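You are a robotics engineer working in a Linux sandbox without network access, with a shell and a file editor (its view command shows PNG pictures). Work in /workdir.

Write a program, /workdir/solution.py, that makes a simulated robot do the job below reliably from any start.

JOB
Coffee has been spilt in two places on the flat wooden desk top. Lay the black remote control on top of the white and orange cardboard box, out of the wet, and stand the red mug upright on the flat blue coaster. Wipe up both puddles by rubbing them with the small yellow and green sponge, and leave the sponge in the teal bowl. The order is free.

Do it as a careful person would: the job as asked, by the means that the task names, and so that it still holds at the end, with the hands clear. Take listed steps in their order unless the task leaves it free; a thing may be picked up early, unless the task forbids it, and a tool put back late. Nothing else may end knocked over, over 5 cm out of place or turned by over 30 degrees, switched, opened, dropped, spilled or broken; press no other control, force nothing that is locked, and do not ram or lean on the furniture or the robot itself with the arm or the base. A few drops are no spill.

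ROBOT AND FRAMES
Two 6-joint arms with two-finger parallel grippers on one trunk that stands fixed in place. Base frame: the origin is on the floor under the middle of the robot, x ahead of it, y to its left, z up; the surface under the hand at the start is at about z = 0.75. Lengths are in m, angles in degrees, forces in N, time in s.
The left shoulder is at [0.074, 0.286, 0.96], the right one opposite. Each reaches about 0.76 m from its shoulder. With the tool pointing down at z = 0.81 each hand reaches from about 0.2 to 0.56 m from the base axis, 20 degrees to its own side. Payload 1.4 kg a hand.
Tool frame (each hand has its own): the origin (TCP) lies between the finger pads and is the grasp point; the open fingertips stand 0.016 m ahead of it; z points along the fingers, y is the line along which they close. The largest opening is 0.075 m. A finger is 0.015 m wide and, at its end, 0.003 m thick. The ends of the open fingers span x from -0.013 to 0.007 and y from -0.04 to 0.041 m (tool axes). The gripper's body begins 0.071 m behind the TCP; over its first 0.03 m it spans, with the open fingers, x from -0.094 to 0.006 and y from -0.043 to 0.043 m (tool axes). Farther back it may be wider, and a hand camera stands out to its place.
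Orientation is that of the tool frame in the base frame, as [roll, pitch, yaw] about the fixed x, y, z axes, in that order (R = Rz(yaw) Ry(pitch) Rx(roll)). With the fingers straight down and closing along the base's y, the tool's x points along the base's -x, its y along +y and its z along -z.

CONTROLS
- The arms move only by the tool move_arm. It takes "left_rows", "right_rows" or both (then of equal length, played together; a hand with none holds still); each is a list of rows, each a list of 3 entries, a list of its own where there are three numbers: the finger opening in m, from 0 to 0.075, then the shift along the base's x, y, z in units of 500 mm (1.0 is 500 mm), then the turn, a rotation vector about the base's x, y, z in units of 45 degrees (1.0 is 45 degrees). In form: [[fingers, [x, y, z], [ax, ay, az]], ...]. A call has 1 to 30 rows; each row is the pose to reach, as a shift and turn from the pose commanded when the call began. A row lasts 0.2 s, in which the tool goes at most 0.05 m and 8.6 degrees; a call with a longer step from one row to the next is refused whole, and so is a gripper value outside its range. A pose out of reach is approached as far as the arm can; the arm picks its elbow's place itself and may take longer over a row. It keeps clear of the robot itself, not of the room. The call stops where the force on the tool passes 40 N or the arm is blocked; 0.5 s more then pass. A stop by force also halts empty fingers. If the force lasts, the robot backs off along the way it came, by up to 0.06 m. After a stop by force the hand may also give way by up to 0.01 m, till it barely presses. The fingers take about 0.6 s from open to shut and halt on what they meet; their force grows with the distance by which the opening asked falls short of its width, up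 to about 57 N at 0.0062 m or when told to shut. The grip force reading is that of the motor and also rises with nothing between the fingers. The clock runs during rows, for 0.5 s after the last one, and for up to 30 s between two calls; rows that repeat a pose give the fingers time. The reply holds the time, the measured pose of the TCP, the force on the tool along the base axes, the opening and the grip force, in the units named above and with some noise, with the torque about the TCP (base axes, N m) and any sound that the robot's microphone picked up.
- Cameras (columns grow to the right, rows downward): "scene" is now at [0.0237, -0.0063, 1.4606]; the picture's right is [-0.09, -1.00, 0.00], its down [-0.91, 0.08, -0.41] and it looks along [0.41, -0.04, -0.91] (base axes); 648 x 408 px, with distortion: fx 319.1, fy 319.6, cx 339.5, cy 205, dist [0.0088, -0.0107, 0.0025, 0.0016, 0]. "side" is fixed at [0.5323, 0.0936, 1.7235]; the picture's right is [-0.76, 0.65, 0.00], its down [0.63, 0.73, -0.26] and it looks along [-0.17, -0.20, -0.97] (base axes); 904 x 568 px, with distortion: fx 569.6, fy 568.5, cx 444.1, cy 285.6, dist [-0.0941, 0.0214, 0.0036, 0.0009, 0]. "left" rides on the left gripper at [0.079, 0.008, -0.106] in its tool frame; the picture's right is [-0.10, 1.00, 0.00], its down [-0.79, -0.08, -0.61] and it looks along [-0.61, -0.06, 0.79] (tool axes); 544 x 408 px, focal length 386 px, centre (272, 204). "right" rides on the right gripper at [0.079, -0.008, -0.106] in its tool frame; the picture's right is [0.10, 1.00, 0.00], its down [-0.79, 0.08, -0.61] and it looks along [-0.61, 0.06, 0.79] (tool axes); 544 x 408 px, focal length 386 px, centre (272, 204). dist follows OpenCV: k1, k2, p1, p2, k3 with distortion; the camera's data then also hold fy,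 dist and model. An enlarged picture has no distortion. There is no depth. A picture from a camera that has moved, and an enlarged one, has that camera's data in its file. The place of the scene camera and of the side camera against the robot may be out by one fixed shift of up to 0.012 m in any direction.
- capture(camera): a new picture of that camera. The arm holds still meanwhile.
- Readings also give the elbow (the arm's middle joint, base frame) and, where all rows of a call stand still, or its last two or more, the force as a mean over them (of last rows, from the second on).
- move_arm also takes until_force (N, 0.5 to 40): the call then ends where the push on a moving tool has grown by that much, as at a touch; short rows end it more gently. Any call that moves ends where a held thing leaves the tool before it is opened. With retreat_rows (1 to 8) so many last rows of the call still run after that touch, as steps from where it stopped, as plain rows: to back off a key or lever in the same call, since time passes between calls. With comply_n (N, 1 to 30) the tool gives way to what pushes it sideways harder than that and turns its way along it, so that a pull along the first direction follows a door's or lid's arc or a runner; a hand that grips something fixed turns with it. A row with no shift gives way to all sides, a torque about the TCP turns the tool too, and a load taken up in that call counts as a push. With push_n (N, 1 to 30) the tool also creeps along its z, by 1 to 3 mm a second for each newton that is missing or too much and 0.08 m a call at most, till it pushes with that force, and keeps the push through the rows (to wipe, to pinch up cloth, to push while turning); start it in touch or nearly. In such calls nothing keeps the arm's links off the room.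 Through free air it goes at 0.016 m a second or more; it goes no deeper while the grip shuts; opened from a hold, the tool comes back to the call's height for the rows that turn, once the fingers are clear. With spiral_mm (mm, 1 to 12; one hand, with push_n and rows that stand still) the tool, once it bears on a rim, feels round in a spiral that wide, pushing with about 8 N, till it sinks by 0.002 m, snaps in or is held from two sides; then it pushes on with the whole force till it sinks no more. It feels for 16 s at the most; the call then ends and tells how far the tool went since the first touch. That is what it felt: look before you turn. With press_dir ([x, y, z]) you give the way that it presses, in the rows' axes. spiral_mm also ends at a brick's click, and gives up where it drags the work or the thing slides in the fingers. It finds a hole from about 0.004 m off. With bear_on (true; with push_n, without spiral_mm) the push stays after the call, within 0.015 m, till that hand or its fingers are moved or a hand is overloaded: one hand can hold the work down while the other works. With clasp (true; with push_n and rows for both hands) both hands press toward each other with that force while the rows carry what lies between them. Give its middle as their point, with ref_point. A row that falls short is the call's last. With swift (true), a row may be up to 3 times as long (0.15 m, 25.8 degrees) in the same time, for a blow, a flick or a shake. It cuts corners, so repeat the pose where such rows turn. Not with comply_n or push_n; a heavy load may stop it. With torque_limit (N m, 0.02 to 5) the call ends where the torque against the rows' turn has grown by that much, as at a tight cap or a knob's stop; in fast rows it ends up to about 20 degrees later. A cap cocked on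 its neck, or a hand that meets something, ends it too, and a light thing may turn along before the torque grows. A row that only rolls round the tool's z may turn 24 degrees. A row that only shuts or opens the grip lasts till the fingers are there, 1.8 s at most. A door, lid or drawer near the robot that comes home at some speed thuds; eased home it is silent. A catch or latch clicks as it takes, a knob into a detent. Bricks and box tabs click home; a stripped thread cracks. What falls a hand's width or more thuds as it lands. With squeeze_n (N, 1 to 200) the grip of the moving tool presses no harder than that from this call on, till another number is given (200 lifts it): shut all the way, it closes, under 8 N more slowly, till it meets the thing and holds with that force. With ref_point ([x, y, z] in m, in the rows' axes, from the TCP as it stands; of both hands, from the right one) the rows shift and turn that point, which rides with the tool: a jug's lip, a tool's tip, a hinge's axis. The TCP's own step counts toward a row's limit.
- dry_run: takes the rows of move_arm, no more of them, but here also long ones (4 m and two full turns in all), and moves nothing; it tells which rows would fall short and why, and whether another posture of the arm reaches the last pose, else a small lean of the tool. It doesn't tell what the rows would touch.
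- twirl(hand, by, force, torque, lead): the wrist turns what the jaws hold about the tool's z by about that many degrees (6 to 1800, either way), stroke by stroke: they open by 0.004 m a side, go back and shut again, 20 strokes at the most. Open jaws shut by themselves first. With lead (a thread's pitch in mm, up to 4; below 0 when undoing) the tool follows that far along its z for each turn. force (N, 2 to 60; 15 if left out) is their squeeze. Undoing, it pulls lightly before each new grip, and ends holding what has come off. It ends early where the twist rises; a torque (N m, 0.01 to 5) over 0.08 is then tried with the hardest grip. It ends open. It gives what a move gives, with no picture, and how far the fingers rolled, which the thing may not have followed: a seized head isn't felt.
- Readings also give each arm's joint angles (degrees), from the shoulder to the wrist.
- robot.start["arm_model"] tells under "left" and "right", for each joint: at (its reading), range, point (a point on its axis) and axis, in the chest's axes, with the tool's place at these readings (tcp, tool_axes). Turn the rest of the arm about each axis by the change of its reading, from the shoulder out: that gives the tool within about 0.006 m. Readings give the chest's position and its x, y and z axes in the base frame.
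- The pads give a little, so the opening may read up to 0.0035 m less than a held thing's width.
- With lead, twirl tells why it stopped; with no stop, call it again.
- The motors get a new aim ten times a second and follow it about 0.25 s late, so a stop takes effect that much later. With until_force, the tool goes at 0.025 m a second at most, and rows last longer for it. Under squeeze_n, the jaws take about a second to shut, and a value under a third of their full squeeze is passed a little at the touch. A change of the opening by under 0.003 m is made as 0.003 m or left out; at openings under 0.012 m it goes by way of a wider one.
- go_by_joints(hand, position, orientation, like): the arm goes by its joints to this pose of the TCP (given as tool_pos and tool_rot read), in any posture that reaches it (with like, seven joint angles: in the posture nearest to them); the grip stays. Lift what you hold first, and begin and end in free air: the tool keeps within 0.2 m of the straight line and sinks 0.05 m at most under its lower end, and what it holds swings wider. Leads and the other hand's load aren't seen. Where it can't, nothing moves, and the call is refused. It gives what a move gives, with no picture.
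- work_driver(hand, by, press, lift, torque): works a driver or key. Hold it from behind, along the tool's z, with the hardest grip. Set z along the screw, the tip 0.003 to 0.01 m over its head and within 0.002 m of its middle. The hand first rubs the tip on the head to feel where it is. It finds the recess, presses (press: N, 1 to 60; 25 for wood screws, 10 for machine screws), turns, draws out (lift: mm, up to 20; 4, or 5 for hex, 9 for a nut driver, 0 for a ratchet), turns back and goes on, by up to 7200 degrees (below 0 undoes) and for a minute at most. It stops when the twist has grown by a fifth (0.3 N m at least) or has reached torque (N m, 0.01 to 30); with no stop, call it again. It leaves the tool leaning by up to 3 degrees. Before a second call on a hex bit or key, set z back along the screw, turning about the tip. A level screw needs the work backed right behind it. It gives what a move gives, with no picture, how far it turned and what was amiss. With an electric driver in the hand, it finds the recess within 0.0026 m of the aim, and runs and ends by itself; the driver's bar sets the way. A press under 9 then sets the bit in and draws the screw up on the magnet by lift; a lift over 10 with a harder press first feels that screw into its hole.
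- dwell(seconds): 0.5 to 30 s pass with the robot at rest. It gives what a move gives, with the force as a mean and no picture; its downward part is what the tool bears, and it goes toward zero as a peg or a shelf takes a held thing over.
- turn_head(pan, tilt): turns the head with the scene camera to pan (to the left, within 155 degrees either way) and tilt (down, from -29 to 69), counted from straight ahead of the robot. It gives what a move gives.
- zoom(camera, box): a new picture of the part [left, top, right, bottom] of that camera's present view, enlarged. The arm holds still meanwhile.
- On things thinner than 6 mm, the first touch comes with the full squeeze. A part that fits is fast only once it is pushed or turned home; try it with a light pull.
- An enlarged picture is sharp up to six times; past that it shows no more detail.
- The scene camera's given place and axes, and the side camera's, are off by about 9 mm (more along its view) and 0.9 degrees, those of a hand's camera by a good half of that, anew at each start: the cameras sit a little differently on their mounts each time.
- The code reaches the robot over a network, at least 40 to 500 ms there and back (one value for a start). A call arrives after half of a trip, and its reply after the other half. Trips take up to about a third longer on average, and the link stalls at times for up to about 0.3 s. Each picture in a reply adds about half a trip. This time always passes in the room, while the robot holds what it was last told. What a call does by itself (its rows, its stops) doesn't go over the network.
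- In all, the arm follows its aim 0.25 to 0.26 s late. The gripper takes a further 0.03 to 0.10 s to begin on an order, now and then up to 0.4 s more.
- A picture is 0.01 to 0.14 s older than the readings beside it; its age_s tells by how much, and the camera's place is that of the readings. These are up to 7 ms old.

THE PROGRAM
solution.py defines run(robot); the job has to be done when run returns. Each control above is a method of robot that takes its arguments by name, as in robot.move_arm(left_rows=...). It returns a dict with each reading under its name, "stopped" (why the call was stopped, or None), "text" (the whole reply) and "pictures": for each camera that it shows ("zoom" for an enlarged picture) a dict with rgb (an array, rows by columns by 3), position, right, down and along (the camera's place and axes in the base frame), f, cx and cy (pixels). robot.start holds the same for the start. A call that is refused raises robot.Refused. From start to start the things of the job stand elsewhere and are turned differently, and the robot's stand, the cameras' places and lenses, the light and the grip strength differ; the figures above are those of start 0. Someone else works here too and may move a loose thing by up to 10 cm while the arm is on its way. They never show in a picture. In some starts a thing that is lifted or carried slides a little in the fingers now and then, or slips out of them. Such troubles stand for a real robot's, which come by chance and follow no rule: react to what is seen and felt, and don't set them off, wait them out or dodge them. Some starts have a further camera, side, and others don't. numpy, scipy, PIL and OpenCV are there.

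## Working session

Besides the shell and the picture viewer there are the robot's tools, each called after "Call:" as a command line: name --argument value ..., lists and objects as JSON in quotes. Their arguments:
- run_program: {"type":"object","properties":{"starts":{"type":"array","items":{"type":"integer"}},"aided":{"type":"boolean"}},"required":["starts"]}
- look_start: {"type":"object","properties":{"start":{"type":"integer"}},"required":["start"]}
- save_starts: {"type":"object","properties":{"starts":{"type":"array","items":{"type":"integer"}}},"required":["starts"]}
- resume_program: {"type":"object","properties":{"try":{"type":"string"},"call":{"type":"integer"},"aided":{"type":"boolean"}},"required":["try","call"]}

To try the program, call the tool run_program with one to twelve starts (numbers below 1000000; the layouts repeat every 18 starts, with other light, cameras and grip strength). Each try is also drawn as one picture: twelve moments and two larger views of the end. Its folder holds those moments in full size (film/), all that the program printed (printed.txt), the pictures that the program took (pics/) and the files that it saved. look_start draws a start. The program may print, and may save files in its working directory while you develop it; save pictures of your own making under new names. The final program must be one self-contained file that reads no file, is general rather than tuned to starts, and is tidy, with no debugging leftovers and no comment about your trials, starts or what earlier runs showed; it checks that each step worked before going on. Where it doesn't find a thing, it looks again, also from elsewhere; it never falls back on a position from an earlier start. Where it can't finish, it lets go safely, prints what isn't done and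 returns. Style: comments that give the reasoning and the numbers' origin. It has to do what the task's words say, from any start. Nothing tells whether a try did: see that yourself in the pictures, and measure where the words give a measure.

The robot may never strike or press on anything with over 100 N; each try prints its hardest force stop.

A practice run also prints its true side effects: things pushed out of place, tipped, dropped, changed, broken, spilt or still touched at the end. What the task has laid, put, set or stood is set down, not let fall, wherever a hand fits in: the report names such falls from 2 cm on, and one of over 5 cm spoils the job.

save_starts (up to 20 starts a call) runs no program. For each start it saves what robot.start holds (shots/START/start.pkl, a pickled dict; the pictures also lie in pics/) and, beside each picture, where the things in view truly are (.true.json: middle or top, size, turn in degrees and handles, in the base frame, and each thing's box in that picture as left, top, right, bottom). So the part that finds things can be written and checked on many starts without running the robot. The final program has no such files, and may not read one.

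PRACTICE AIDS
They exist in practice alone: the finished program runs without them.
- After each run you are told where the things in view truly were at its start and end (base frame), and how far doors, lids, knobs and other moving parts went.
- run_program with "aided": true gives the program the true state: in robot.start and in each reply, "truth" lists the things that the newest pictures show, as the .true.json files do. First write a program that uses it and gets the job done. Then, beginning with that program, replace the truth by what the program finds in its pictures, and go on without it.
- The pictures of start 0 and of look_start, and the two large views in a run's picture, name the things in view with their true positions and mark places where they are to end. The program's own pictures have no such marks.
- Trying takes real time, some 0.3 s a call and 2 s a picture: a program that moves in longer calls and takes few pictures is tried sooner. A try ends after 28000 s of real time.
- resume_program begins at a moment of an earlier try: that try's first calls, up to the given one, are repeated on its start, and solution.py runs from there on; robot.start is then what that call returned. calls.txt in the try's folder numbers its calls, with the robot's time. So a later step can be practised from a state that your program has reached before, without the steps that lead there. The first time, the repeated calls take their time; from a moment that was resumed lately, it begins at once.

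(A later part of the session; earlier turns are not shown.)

```bash
cd /workdir; mkdir -p dev; cat > dev/common.py <<'E'
import pickle, json, glob, os, numpy as np, cv2
def load(s): return pickle.load(open(f'/workdir/shots/{s}/start.pkl','rb'))
def truth(s):
    T={}
    for f in glob.glob(f'/workdir/shots/{s}/pics/*.true.json'):
        for t in json.load(open(f))['things']: T.setdefault(t['name'],t)
    return T
def sheet(ims,cols,path,labels=None):
    h=max(i.shape[0] for i in ims); w=max(i.shape[1] for i in ims)
    rows=(len(ims)+cols-1)//cols
    out=np.zeros((rows*h,cols*w,3),np.uint8)
    for k,i in enumerate(ims):
        i=np.ascontiguousarray(i).copy()
        if labels: cv2.putText(i,str(labels[k]),(4,18),0,0.6,(255,255,0),2)
        r,c=divmod(k,cols); out[r*h:r*h+i.shape[0],c*w:c*w+i.shape[1]]=i
    cv2.imwrite(path,out[...,::-1])
E
python3 - <<'E'
import sys; sys.path.insert(0,'dev')
from common import *
for s in range(18):
    d=load(s); T=truth(s)
    print('==',s,'L',d['left_tool_pos'],'R',d['right_tool_pos'],'head',d['head pan, tilt'],'chest',d['chest position'],list(d['pictures']), 'scene',d['pictures']['scene']['position'],d['pictures']['scene']['f'])
    for n,t in T.items():
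        if 'key' in n: continue
        print('   ',n,t['centre'],t.get('size'),t.get('yaw'),t.get('foot_top_z'),t.get('handles',''),t.get('corners',''))
E
```

```text
== 0 L [0.2644, 0.061, 1.0053] R [0.3446, -0.2348, 0.9828] head [-5.1, 65.7] chest [-0.0, 0.0, 0.9602] ['scene', 'right', 'left', 'side'] scene [ 0.0237 -0.0063  1.4606] 319.1
    remote control [0.49, -0.05, 0.76] [0.042, 0.18, 0.02] -90.0 [0.75, 0.77]  
    thermal box [0.48, 0.12, 0.783] [0.17, 0.095, 0.06] -90.0 [0.753, 0.813]  
    mug [0.349, 0.097, 0.8] [0.116, 0.078, 0.095] -83.0 [0.753, 0.848] [[0.355, 0.044, 0.808]] 
    printed coaster [0.625, 0.105, 0.76] [0.11, 0.09, 0.014] 37.0 [0.753, 0.767]  
    sponge [0.354, -0.278, 0.766] None None None  [[0.408, -0.273, 0.753], [0.37, -0.227, 0.753], [0.3, -0.283, 0.779], [0.338, -0.329, 0.753]]
    food bowl [0.508, -0.328, 0.771] [0.132, 0.129, 0.041] -167.0 [0.75, 0.791]  
    lower boom arm [0.65, -0.456, 1.029] None None None  
    leather wallet [0.663, -0.137, 0.757] None None None  [[0.72, -0.117, 0.756], [0.665, -0.076, 0.758], [0.605, -0.157, 0.756], [0.662, -0.198, 0.756]]
    upper boom arm [0.648, -0.168, 1.251] None None None [[0.65, -0.066, 1.27]] 
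== 1 L [0.2608, 0.0799, 1.0072] R [0.2915, -0.1626, 0.9829] head [-3.8, 59.7] chest [-0.0, -0.0, 0.9602] ['scene', 'right', 'left', 'side'] scene [ 0.0332 -0.0053  1.4685] 303.7
    remote control [0.44, -0.015, 0.76] [0.042, 0.18, 0.02] -88.0 [0.75, 0.77]  
    thermal box [0.459, 0.183, 0.783] [0.17, 0.095, 0.06] -71.0 [0.753, 0.813]  
    mug [0.312, 0.164, 0.8] [0.116, 0.078, 0.095] -5.0 [0.753, 0.848] [[0.365, 0.159, 0.808]] 
    printed coaster [0.606, 0.127, 0.76] [0.11, 0.09, 0.014] -2.0 [0.753, 0.767]  
    sponge [0.287, -0.198, 0.766] None None None  [[0.331, -0.166, 0.767], [0.274, -0.146, 0.753], [0.243, -0.23, 0.753], [0.3, -0.25, 0.753]]
    food bowl [0.503, -0.259, 0.771] [0.132, 0.129, 0.041] -8.0 [0.75, 0.791]  
    lower boom arm [0.6, -0.406, 1.029] None None None  
    leather wallet [0.613, -0.087, 0.757] None None None  [[0.671, -0.067, 0.756], [0.615, -0.026, 0.758], [0.555, -0.107, 0.756], [0.612, -0.148, 0.756]]
    upper boom arm [0.598, -0.118, 1.251] None None None [[0.6, -0.016, 1.27]] 
== 2 L [0.3154, 0.1019, 0.9829] R [0.2909, -0.1615, 0.9827] head [-16.0, 59.2] chest [0.0001, 0.0001, 0.9599] ['scene', 'right', 'left', 'side'] scene [ 0.0312 -0.0222  1.4692] 357.3
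    remote control [0.49, 0.0, 0.76] [0.042, 0.18, 0.02] -90.0 [0.75, 0.77]  
    thermal box [0.472, 0.179, 0.783] [0.17, 0.095, 0.06] -83.0 [0.753, 0.813]  
    mug [0.334, 0.122, 0.8] [0.116, 0.078, 0.095] -166.0 [0.753, 0.848] [[0.282, 0.109, 0.808]] 
    printed coaster [0.624, 0.186, 0.76] [0.11, 0.09, 0.014] -41.0 [0.753, 0.767]  
    sponge [0.318, -0.17, 0.766] None None None  [[0.353, -0.129, 0.753], [0.294, -0.122, 0.767], [0.283, -0.211, 0.779], [0.342, -0.218, 0.753]]
    food bowl [0.461, -0.339, 0.771] [0.132, 0.129, 0.041] -92.0 [0.75, 0.791]  
== 3 L [0.2902, 0.161, 0.9827] R [0.2541, -0.0965, 1.0087] head [17.3, 59.8] chest [-0.0001, -0.0001, 0.96] ['scene', 'right', 'left', 'side'] scene [0.0298 0.0235 1.4684] 349.6
    remote control [0.49, 0.05, 0.76] [0.042, 0.18, 0.02] -90.0 [0.75, 0.77]  
    thermal box [0.482, 0.183, 0.783] [0.17, 0.095, 0.06] 86.0 [0.753, 0.813]  
    mug [0.352, 0.247, 0.8] [0.116, 0.078, 0.095] -56.0 [0.753, 0.848] [[0.382, 0.203, 0.808]] 
    printed coaster [0.61, 0.15, 0.76] [0.11, 0.09, 0.014] -176.0 [0.753, 0.767]  
    sponge [0.361, -0.19, 0.766] None None None  [[0.412, -0.207, 0.753], [0.396, -0.15, 0.753], [0.31, -0.173, 0.767], [0.325, -0.231, 0.753]]
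    food bowl [0.505, -0.214, 0.771] [0.132, 0.129, 0.041] 7.0 [0.75, 0.791]  
== 4 L [0.2637, 0.0733, 0.9823] R [0.2968, -0.1513, 1.022] head [3.7, 54.4] chest [-0.0001, -0.0001, 0.9599] ['scene', 'right', 'left', 'side'] scene [0.041  0.0056 1.4762] 275.0
    remote control [0.494, -0.061, 0.76] [0.042, 0.18, 0.02] -83.0 [0.75, 0.77]  
    thermal box [0.413, 0.202, 0.783] [0.17, 0.095, 0.06] -159.0 [0.753, 0.813]  
    mug [0.452, 0.04, 0.8] [0.116, 0.078, 0.095] 170.0 [0.753, 0.848] [[0.4, 0.049, 0.808]] 
    printed coaster [0.614, 0.077, 0.76] [0.11, 0.09, 0.014] -5.0 [0.753, 0.767]  
    sponge [0.351, -0.214, 0.766] None None None  [[0.39, -0.177, 0.779], [0.332, -0.164, 0.753], [0.312, -0.251, 0.753], [0.37, -0.264, 0.767]]
    food bowl [0.445, -0.358, 0.771] [0.132, 0.129, 0.041] -81.0 [0.75, 0.791]  
== 5 L [0.2998, 0.1457, 1.014] R [0.2642, -0.0713, 0.9822] head [13.9, 49.4] chest [-0.0, 0.0001, 0.9599] ['scene', 'right', 'left', 'side'] scene [0.0449 0.0226 1.484 ] 280.9
    remote control [0.49, 0.05, 0.76] [0.042, 0.18, 0.02] -90.0 [0.75, 0.77]  
    thermal box [0.506, 0.245, 0.783] [0.17, 0.095, 0.06] -90.0 [0.753, 0.813]  
    mug [0.341, 0.231, 0.8] [0.116, 0.078, 0.095] -110.0 [0.753, 0.848] [[0.322, 0.181, 0.808]] 
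    printed coaster [0.625, 0.157, 0.76] [0.11, 0.09, 0.014] 104.0 [0.753, 0.767]  
    sponge [0.364, -0.126, 0.766] None None None  [[0.401, -0.087, 0.753], [0.342, -0.077, 0.767], [0.327, -0.165, 0.779], [0.386, -0.175, 0.753]]
    food bowl [0.44, -0.261, 0.771] [0.132, 0.129, 0.041] -175.0 [0.75, 0.791]  
== 6 L [0.258, 0.0888, 1.0058] R [0.3386, -0.2023, 0.9828] head [-2.3, 58.7] chest [0.0, 0.0001, 0.9599] ['scene', 'right', 'left', 'side'] scene [ 0.0349 -0.0033  1.4698] 271.4
    remote control [0.515, -0.05, 0.76] [0.042, 0.18, 0.02] 92.0 [0.75, 0.77]  
    thermal box [0.48, 0.12, 0.783] [0.17, 0.095, 0.06] -90.0 [0.753, 0.813]  
    mug [0.335, 0.176, 0.8] [0.116, 0.078, 0.095] 140.0 [0.753, 0.848] [[0.295, 0.21, 0.808]] 
    printed coaster [0.597, 0.146, 0.76] [0.11, 0.09, 0.014] 81.0 [0.753, 0.767]  
    sponge [0.34, -0.21, 0.766] None None None  [[0.37, -0.255, 0.753], [0.37, -0.165, 0.753], [0.31, -0.165, 0.753], [0.31, -0.255, 0.779]]
    food bowl [0.481, -0.315, 0.771] [0.132, 0.129, 0.041] 23.0 [0.75, 0.791]  
    leather wallet [0.663, -0.137, 0.757] None None None  [[0.72, -0.117, 0.756], [0.665, -0.076, 0.758], [0.605, -0.157, 0.756], [0.662, -0.198, 0.756]]
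== 7 L [0.3085, 0.125, 0.9832] R [0.2937, -0.1581, 0.9821] head [-10.1, 68.8] chest [0.0002, -0.0001, 0.9601] ['scene', 'right', 'left', 'side'] scene [ 0.0179 -0.0113  1.4571] 315.0
    remote control [0.455, -0.005, 0.76] [0.042, 0.18, 0.02] -83.0 [0.75, 0.77]  
    thermal box [0.43, 0.17, 0.783] [0.17, 0.095, 0.06] -90.0 [0.753, 0.813]  
    mug [0.326, 0.126, 0.8] [0.116, 0.078, 0.095] 87.0 [0.753, 0.848] [[0.329, 0.179, 0.808]] 
    printed coaster [0.574, 0.204, 0.76] [0.11, 0.09, 0.014] 116.0 [0.753, 0.767]  
    sponge [0.288, -0.182, 0.766] None None None  [[0.336, -0.207, 0.767], [0.329, -0.147, 0.753], [0.24, -0.158, 0.753], [0.247, -0.217, 0.753]]
    food bowl [0.482, -0.246, 0.771] [0.132, 0.129, 0.041] 88.0 [0.75, 0.791]  
== 8 L [0.262, 0.0741, 0.9836] R [0.3224, -0.2268, 0.9828] head [-10.3, 51.8] chest [0.0, 0.0001, 0.96] ['scene', 'right', 'left', 'side'] scene [ 0.0431 -0.0162  1.4802] 326.1
    remote control [0.49, -0.05, 0.76] [0.042, 0.18, 0.02] -90.0 [0.75, 0.77]  
    thermal box [0.387, 0.21, 0.783] [0.17, 0.095, 0.06] -175.0 [0.753, 0.813]  
    mug [0.391, 0.049, 0.8] [0.116, 0.078, 0.095] -34.0 [0.753, 0.848] [[0.435, 0.019, 0.808]] 
    printed coaster [0.63, 0.135, 0.76] [0.11, 0.09, 0.014] 55.0 [0.753, 0.767]  
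    sponge [0.34, -0.21, 0.766] None None None  [[0.37, -0.255, 0.753], [0.37, -0.165, 0.753], [0.31, -0.165, 0.753], [0.31, -0.255, 0.779]]
    food bowl [0.438, -0.357, 0.771] [0.132, 0.129, 0.041] -81.0 [0.75, 0.791]  
== 9 L [0.3038, 0.138, 0.9834] R [0.3034, -0.1378, 0.9832] head [7.0, 60.9] chest [0.0002, -0.0001, 0.9598] ['scene', 'right', 'left', 'side'] scene [0.031  0.0095 1.4668] 344.5
    remote control [0.54, 0.05, 0.76] [0.042, 0.18, 0.02] -90.0 [0.75, 0.77]  
    thermal box [0.525, 0.31, 0.783] [0.17, 0.095, 0.06] -162.0 [0.753, 0.813]  
    mug [0.402, 0.165, 0.8] [0.116, 0.078, 0.095] 177.0 [0.753, 0.848] [[0.349, 0.168, 0.808]] 
    printed coaster [0.696, 0.173, 0.76] [0.11, 0.09, 0.014] -105.0 [0.753, 0.767]  
    sponge [0.406, -0.198, 0.766] None None None  [[0.44, -0.24, 0.767], [0.432, -0.151, 0.779], [0.372, -0.156, 0.767], [0.38, -0.245, 0.753]]
    food bowl [0.555, -0.214, 0.771] [0.132, 0.129, 0.041] -82.0 [0.75, 0.791]  
== 10 L [0.3081, 0.1259, 0.9833] R [0.3112, -0.1109, 0.9833] head [-6.7, 57.4] chest [0.0003, -0.0001, 0.9599] ['scene', 'right', 'left', 'side'] scene [ 0.0364 -0.0097  1.4717] 313.6
    remote control [0.49, 0.05, 0.76] [0.042, 0.18, 0.02] -90.0 [0.75, 0.77]  
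    thermal box [0.474, 0.236, 0.783] [0.17, 0.095, 0.06] 84.0 [0.753, 0.813]  
    mug [0.345, 0.186, 0.8] [0.116, 0.078, 0.095] -83.0 [0.753, 0.848] [[0.351, 0.133, 0.808]] 
    printed coaster [0.634, 0.221, 0.76] [0.11, 0.09, 0.014] 126.0 [0.753, 0.767]  
    sponge [0.332, -0.132, 0.766] None None None  [[0.384, -0.119, 0.753], [0.3, -0.089, 0.753], [0.28, -0.145, 0.779], [0.364, -0.176, 0.767]]
    food bowl [0.499, -0.217, 0.771] [0.132, 0.129, 0.041] 154.0 [0.75, 0.791]  
== 11 L [0.2495, 0.1101, 1.0282] R [0.3095, -0.1275, 0.9833] head [5.0, 64.5] chest [-0.0001, -0.0001, 0.9601] ['scene', 'right', 'left', 'side'] scene [0.0257 0.0062 1.4622] 352.2
    remote control [0.579, 0.008, 0.76] [0.042, 0.18, 0.02] -87.0 [0.75, 0.77]  
    thermal box [0.38, 0.239, 0.783] [0.17, 0.095, 0.06] -153.0 [0.753, 0.813]  
    mug [0.399, 0.079, 0.8] [0.116, 0.078, 0.095] 156.0 [0.753, 0.848] [[0.349, 0.1, 0.808]] 
    printed coaster [0.567, 0.172, 0.76] [0.11, 0.09, 0.014] 160.0 [0.753, 0.767]  
    sponge [0.282, -0.16, 0.766] None None None  [[0.313, -0.204, 0.753], [0.311, -0.115, 0.753], [0.251, -0.116, 0.753], [0.253, -0.205, 0.767]]
    food bowl [0.386, -0.316, 0.771] [0.132, 0.129, 0.041] -4.0 [0.75, 0.791]  
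    leather wallet [0.613, -0.087, 0.757] None None None  [[0.671, -0.067, 0.756], [0.615, -0.026, 0.758], [0.555, -0.107, 0.756], [0.612, -0.148, 0.756]]
    upper boom arm [0.598, -0.118, 1.251] None None None [[0.6, -0.016, 1.27]] 
    lower boom arm [0.6, -0.406, 1.029] None None None  
== 12 L [0.2605, 0.0801, 0.9831] R [0.3013, -0.1408, 1.0149] head [-14.9, 66.5] chest [0.0, -0.0001, 0.96] ['scene', 'right', 'left', 'side'] scene [ 0.0204 -0.0177  1.4597] 348.9
    remote control [0.49, 0.0, 0.76] [0.042, 0.18, 0.02] -90.0 [0.75, 0.77]  
    thermal box [0.494, 0.156, 0.783] [0.17, 0.095, 0.06] -84.0 [0.753, 0.813]  
    mug [0.36, 0.131, 0.8] [0.116, 0.078, 0.095] 89.0 [0.753, 0.848] [[0.361, 0.184, 0.808]] 
    printed coaster [0.632, 0.126, 0.76] [0.11, 0.09, 0.014] -65.0 [0.753, 0.767]  
    sponge [0.362, -0.213, 0.766] None None None  [[0.409, -0.187, 0.753], [0.32, -0.179, 0.767], [0.315, -0.239, 0.753], [0.404, -0.247, 0.753]]
    food bowl [0.507, -0.262, 0.771] [0.132, 0.129, 0.041] -162.0 [0.75, 0.791]  
    upper boom arm [0.648, -0.118, 1.251] None None None [[0.65, -0.016, 1.27]] 
== 13 L [0.3001, 0.144, 0.9822] R [0.2973, -0.1483, 0.9824] head [-14.3, 62.2] chest [0.0001, -0.0, 0.96] ['scene', 'right', 'left', 'side'] scene [ 0.0272 -0.0186  1.4651] 324.7
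    remote control [0.54, 0.0, 0.76] [0.042, 0.18, 0.02] -90.0 [0.75, 0.77]  
    thermal box [0.532, 0.147, 0.783] [0.17, 0.095, 0.06] -80.0 [0.753, 0.813]  
    mug [0.399, 0.077, 0.8] [0.116, 0.078, 0.095] -90.0 [0.753, 0.848] [[0.399, 0.023, 0.808]] 
    printed coaster [0.683, 0.121, 0.76] [0.11, 0.09, 0.014] -64.0 [0.753, 0.767]  
    sponge [0.39, -0.203, 0.766] None None None  [[0.433, -0.235, 0.753], [0.403, -0.151, 0.753], [0.347, -0.171, 0.767], [0.377, -0.255, 0.779]]
    food bowl [0.56, -0.266, 0.771] [0.132, 0.129, 0.041] -77.0 [0.75, 0.791]  
== 14 L [0.267, 0.061, 0.9832] R [0.2759, -0.1874, 1.0264] head [-22.4, 60.6] chest [-0.0001, -0.0001, 0.9601] ['scene', 'right', 'left', 'side'] scene [ 0.0263 -0.0297  1.4673] 281.6
    remote control [0.444, -0.056, 0.76] [0.042, 0.18, 0.02] 91.0 [0.75, 0.77]  
    thermal box [0.436, 0.194, 0.783] [0.17, 0.095, 0.06] -91.0 [0.753, 0.813]  
    mug [0.315, 0.145, 0.8] [0.116, 0.078, 0.095] 77.0 [0.753, 0.848] [[0.327, 0.198, 0.808]] 
    printed coaster [0.569, 0.144, 0.76] [0.11, 0.09, 0.014] 6.0 [0.753, 0.767]  
    sponge [0.308, -0.219, 0.766] None None None  [[0.346, -0.257, 0.767], [0.329, -0.169, 0.779], [0.27, -0.181, 0.753], [0.287, -0.269, 0.753]]
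    food bowl [0.527, -0.308, 0.771] [0.132, 0.129, 0.041] 105.0 [0.75, 0.791]  
== 15 L [0.3168, 0.1075, 0.9831] R [0.3069, -0.1296, 0.983] head [-10.5, 58.5] chest [-0.0001, 0.0001, 0.9599] ['scene', 'right', 'left', 'side'] scene [ 0.034  -0.0149  1.4702] 326.5
    remote control [0.54, 0.0, 0.76] [0.042, 0.18, 0.02] -90.0 [0.75, 0.77]  
    thermal box [0.507, 0.169, 0.783] [0.17, 0.095, 0.06] -89.0 [0.753, 0.813]  
    mug [0.39, 0.123, 0.8] [0.116, 0.078, 0.095] 97.0 [0.753, 0.848] [[0.383, 0.176, 0.808]] 
    printed coaster [0.673, 0.18, 0.76] [0.11, 0.09, 0.014] -141.0 [0.753, 0.767]  
    sponge [0.39, -0.16, 0.766] None None None  [[0.42, -0.205, 0.753], [0.42, -0.115, 0.753], [0.36, -0.115, 0.753], [0.36, -0.205, 0.779]]
    food bowl [0.504, -0.291, 0.771] [0.132, 0.129, 0.041] 1.0 [0.75, 0.791]  
== 16 L [0.2912, 0.166, 0.9825] R [0.2528, -0.1039, 1.026] head [-3.2, 56.5] chest [-0.0001, -0.0, 0.9599] ['scene', 'right', 'left', 'side'] scene [ 0.0381 -0.0047  1.4731] 356.1
    remote control [0.54, 0.05, 0.76] [0.042, 0.18, 0.02] -90.0 [0.75, 0.77]  
    thermal box [0.5, 0.289, 0.783] [0.17, 0.095, 0.06] -139.0 [0.753, 0.813]  
    mug [0.471, 0.139, 0.8] [0.116, 0.078, 0.095] 3.0 [0.753, 0.848] [[0.524, 0.142, 0.808]] 
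    printed coaster [0.691, 0.217, 0.76] [0.11, 0.09, 0.014] -52.0 [0.753, 0.767]  
    sponge [0.398, -0.099, 0.766] None None None  [[0.445, -0.073, 0.753], [0.356, -0.065, 0.767], [0.351, -0.125, 0.753], [0.44, -0.133, 0.753]]
    food bowl [0.449, -0.271, 0.771] [0.132, 0.129, 0.041] 84.0 [0.75, 0.791]  
== 17 L [0.2696, 0.0469, 0.9832] R [0.2951, -0.155, 0.983] head [-1.4, 53.3] chest [0.0003, 0.0, 0.96] ['scene', 'right', 'left', 'side'] scene [ 0.0426 -0.0022  1.4779] 336.1
    remote control [0.49, -0.05, 0.76] [0.042, 0.18, 0.02] -90.0 [0.75, 0.77]  
    thermal box [0.441, 0.185, 0.783] [0.17, 0.095, 0.06] -148.0 [0.753, 0.813]  
    mug [0.349, 0.027, 0.8] [0.116, 0.078, 0.095] -90.0 [0.753, 0.848] [[0.349, -0.027, 0.808]] 
    printed coaster [0.65, 0.048, 0.76] [0.11, 0.09, 0.014] -103.0 [0.753, 0.767]  
    sponge [0.344, -0.279, 0.766] None None None  [[0.383, -0.316, 0.753], [0.363, -0.229, 0.767], [0.305, -0.242, 0.753], [0.325, -0.329, 0.753]]
    food bowl [0.493, -0.31, 0.771] [0.132, 0.129, 0.041] 98.0 [0.75, 0.791]  
```

```bash
cd /workdir; python3 - <<'E'
import sys; sys.path.insert(0,'dev')
from common import *
sheet([load(s)['pictures']['scene']['rgb'] for s in range(9)],3,'dev/a.png',list(range(9)))
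sheet([load(s)['pictures']['scene']['rgb'] for s in range(9,18)],3,'dev/b.png',list(range(9,18)))
E
```

```text
(no output)
```

View /workdir/dev/a.png

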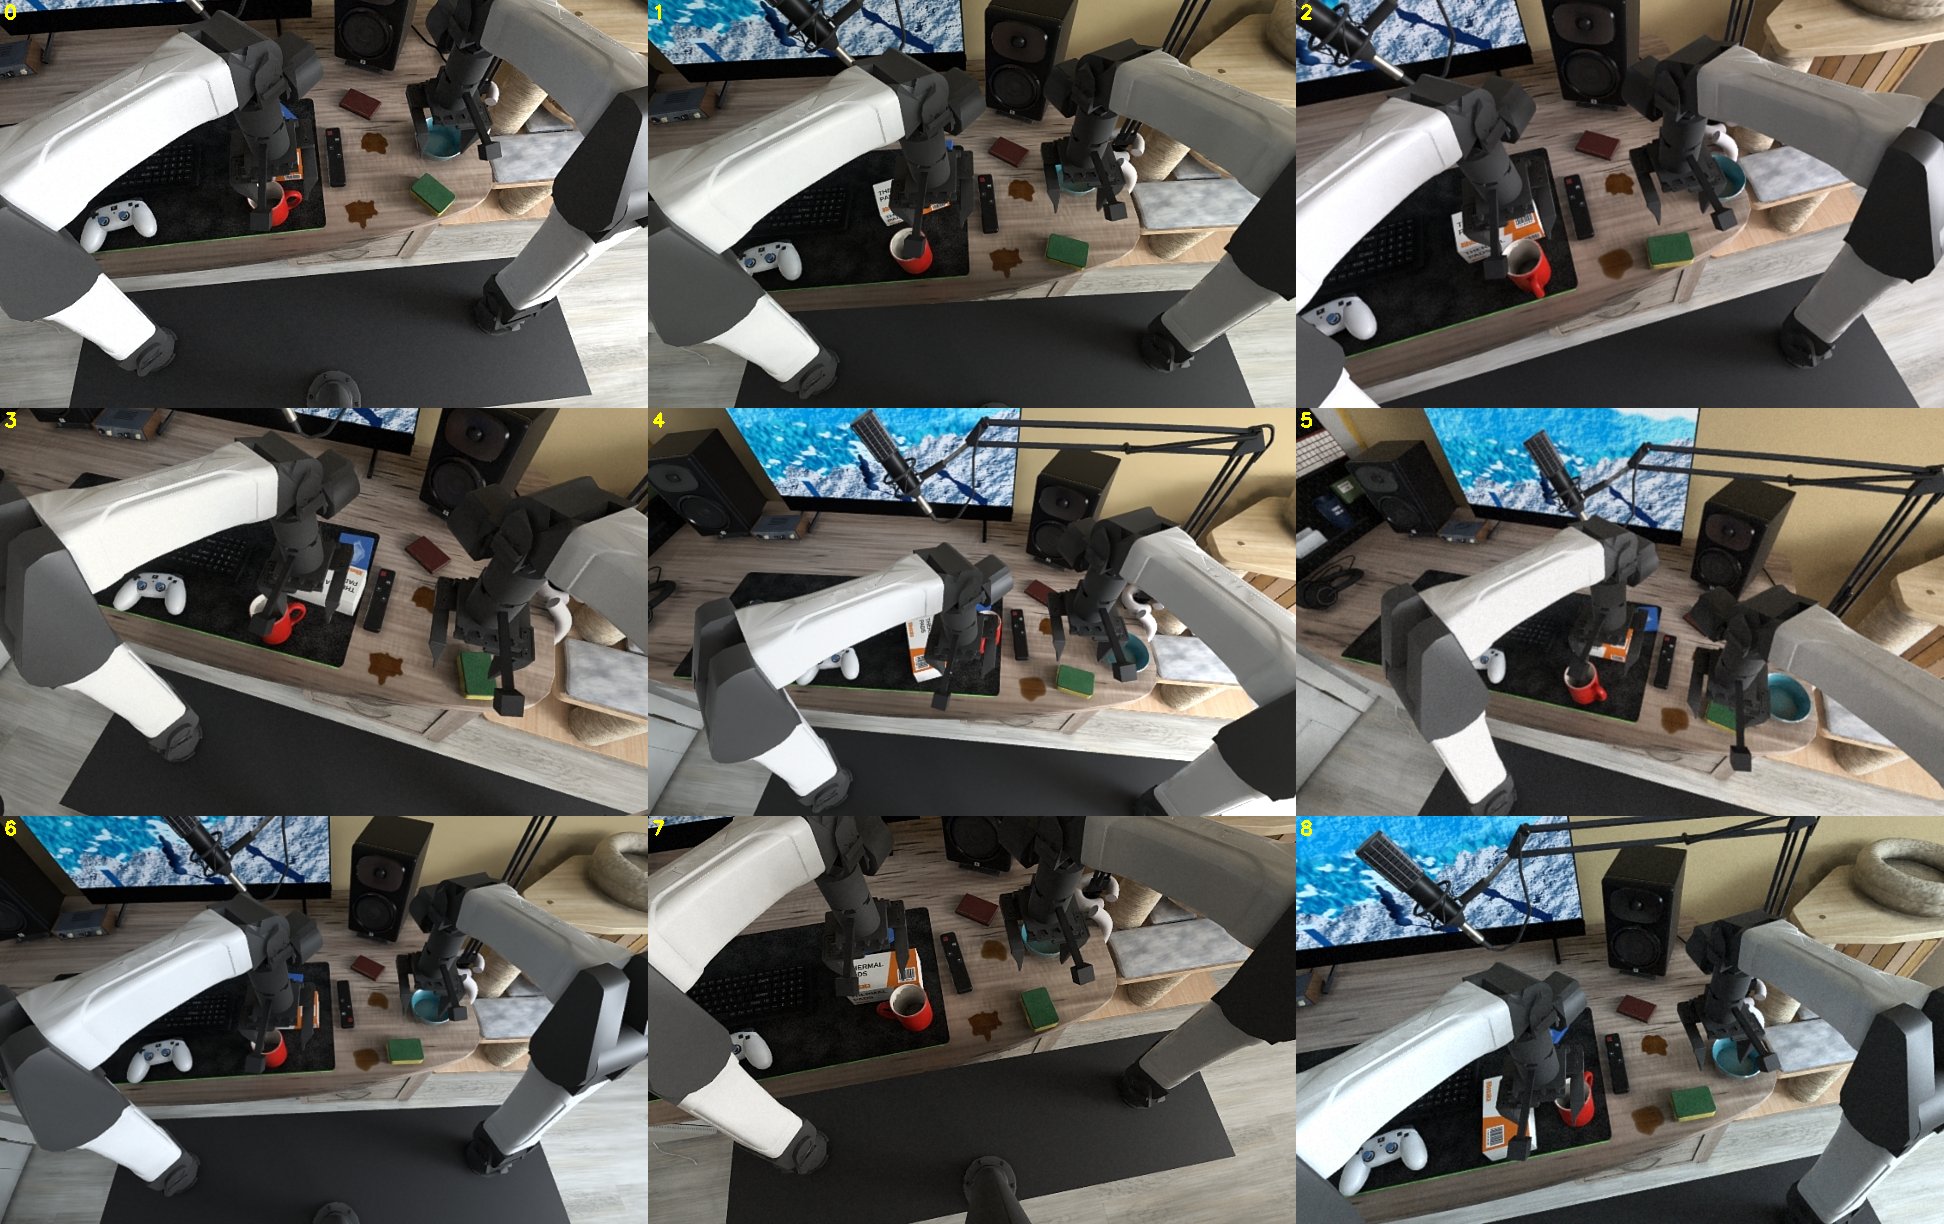

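View /workdir/dev/b.png

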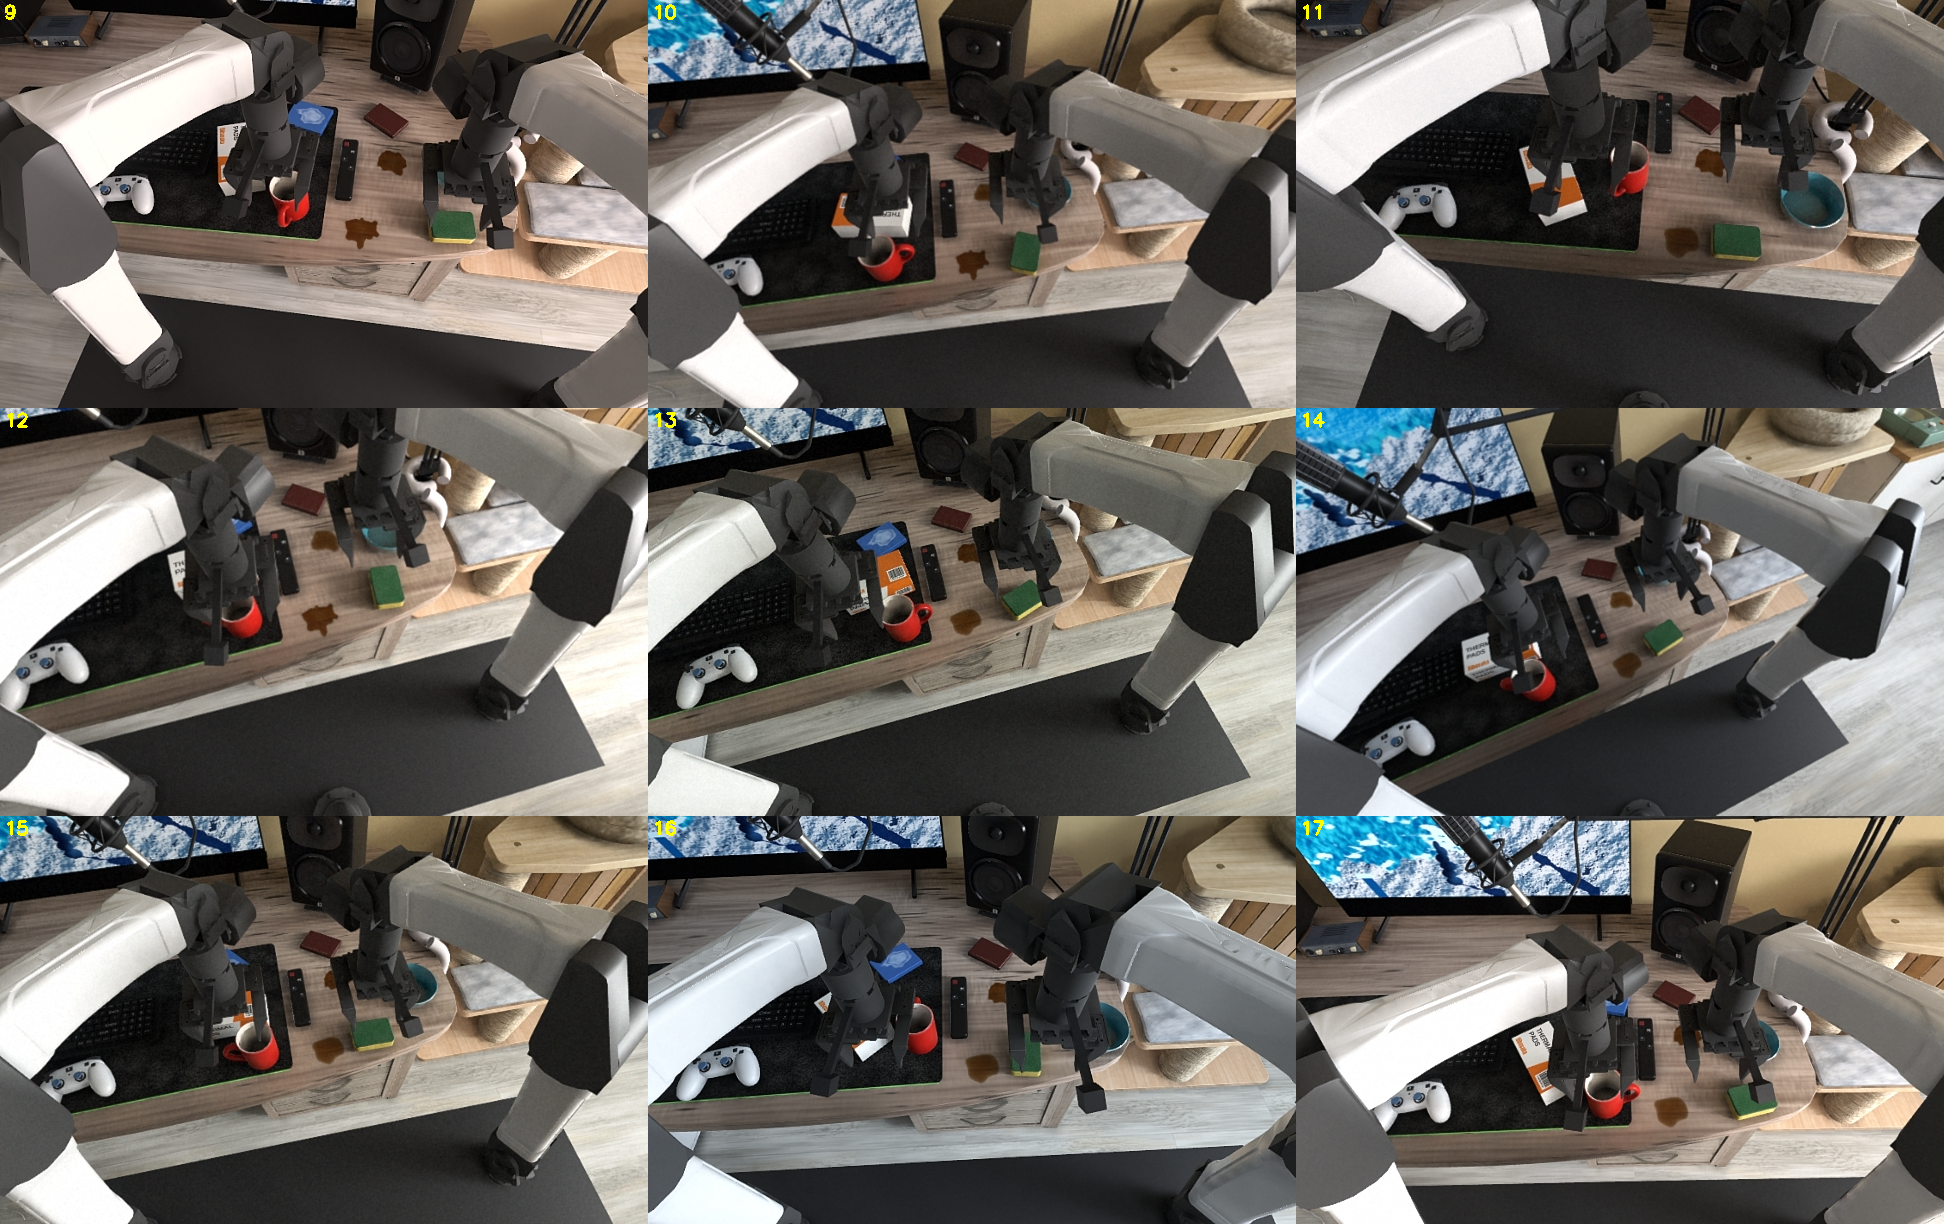

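```bash
cd /workdir; python3 - <<'E'
import sys; sys.path.insert(0,'dev')
from common import *
sheet([cv2.resize(load(s)['pictures']['side']['rgb'],(648,408)) for s in range(9)],3,'dev/a.png',list(range(9)))
sheet([load(s)['pictures'][c]['rgb'] for s in range(1,7) for c in ('left','right')],4,'dev/b.png',[s for s in range(1,7) for c in 'lr'])
for s in range(18):
    p=load(s)['pictures']; print(s,p['side']['position'],p['side']['f'],p['left']['f'],p['right']['f'],p['scene']['dist'],p['scene']['rgb'].shape, p['left']['rgb'].shape)
E
```

```text
0 [0.5323 0.0936 1.7235] 569.6 385.5 385.5 [ 0.0088 -0.0107  0.0025  0.0016  0.    ] (408, 648, 3) (408, 544, 3)
1 [0.5493 0.2283 1.7116] 705.7 385.5 385.5 [ 0.0088 -0.0107  0.0025  0.0016  0.    ] (408, 648, 3) (408, 544, 3)
2 [ 0.2553 -0.0857  2.113 ] 714.4 385.5 385.5 [ 0.0088 -0.0107  0.0025  0.0016  0.    ] (408, 648, 3) (408, 544, 3)
3 [0.553  0.011  1.7406] 604.2 385.5 385.5 [ 0.0088 -0.0107  0.0025  0.0016  0.    ] (408, 648, 3) (408, 544, 3)
4 [0.6082 0.0338 1.7365] 631.9 385.5 385.5 [ 0.0088 -0.0107  0.0025  0.0016  0.    ] (408, 648, 3) (408, 544, 3)
5 [0.6025 0.0563 1.7193] 561.3 385.5 385.5 [ 0.0088 -0.0107  0.0025  0.0016  0.    ] (408, 648, 3) (408, 544, 3)
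6 [0.5389 0.2572 2.0622] 714.4 385.5 385.5 [ 0.0088 -0.0107  0.0025  0.0016  0.    ] (408, 648, 3) (408, 544, 3)
7 [0.1028 0.0223 2.0861] 714.4 385.5 385.5 [ 0.0088 -0.0107  0.0025  0.0016  0.    ] (408, 648, 3) (408, 544, 3)
8 [0.5173 0.2096 1.7201] 521.2 385.5 385.5 [ 0.0088 -0.0107  0.0025  0.0016  0.    ] (408, 648, 3) (408, 544, 3)
9 [ 0.674  -0.0846  1.7336] 612.3 385.5 385.5 [ 0.0088 -0.0107  0.0025  0.0016  0.    ] (408, 648, 3) (408, 544, 3)
10 [0.6892 0.0097 1.7102] 572.1 385.5 385.5 [ 0.0088 -0.0107  0.0025  0.0016  0.    ] (408, 648, 3) (408, 544, 3)
11 [0.421  0.1569 2.0959] 714.4 385.5 385.5 [ 0.0088 -0.0107  0.0025  0.0016  0.    ] (408, 648, 3) (408, 544, 3)
12 [ 0.5099 -0.0566  2.0972] 714.4 385.5 385.5 [ 0.0088 -0.0107  0.0025  0.0016  0.    ] (408, 648, 3) (408, 544, 3)
13 [ 0.6904 -0.2719  2.051 ] 714.4 385.5 385.5 [ 0.0088 -0.0107  0.0025  0.0016  0.    ] (408, 648, 3) (408, 544, 3)
14 [0.385  0.1268 1.805 ] 589.6 385.5 385.5 [ 0.0088 -0.0107  0.0025  0.0016  0.    ] (408, 648, 3) (408, 544, 3)
15 [0.6293 0.1655 1.7012] 595.5 385.5 385.5 [ 0.0088 -0.0107  0.0025  0.0016  0.    ] (408, 648, 3) (408, 544, 3)
16 [0.5637 0.0938 1.7719] 483.2 385.5 385.5 [ 0.0088 -0.0107  0.0025  0.0016  0.    ] (408, 648, 3) (408, 544, 3)
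17 [ 0.4736 -0.0298  2.1119] 714.4 385.5 385.5 [ 0.0088 -0.0107  0.0025  0.0016  0.    ] (408, 648, 3) (408, 544, 3)
```

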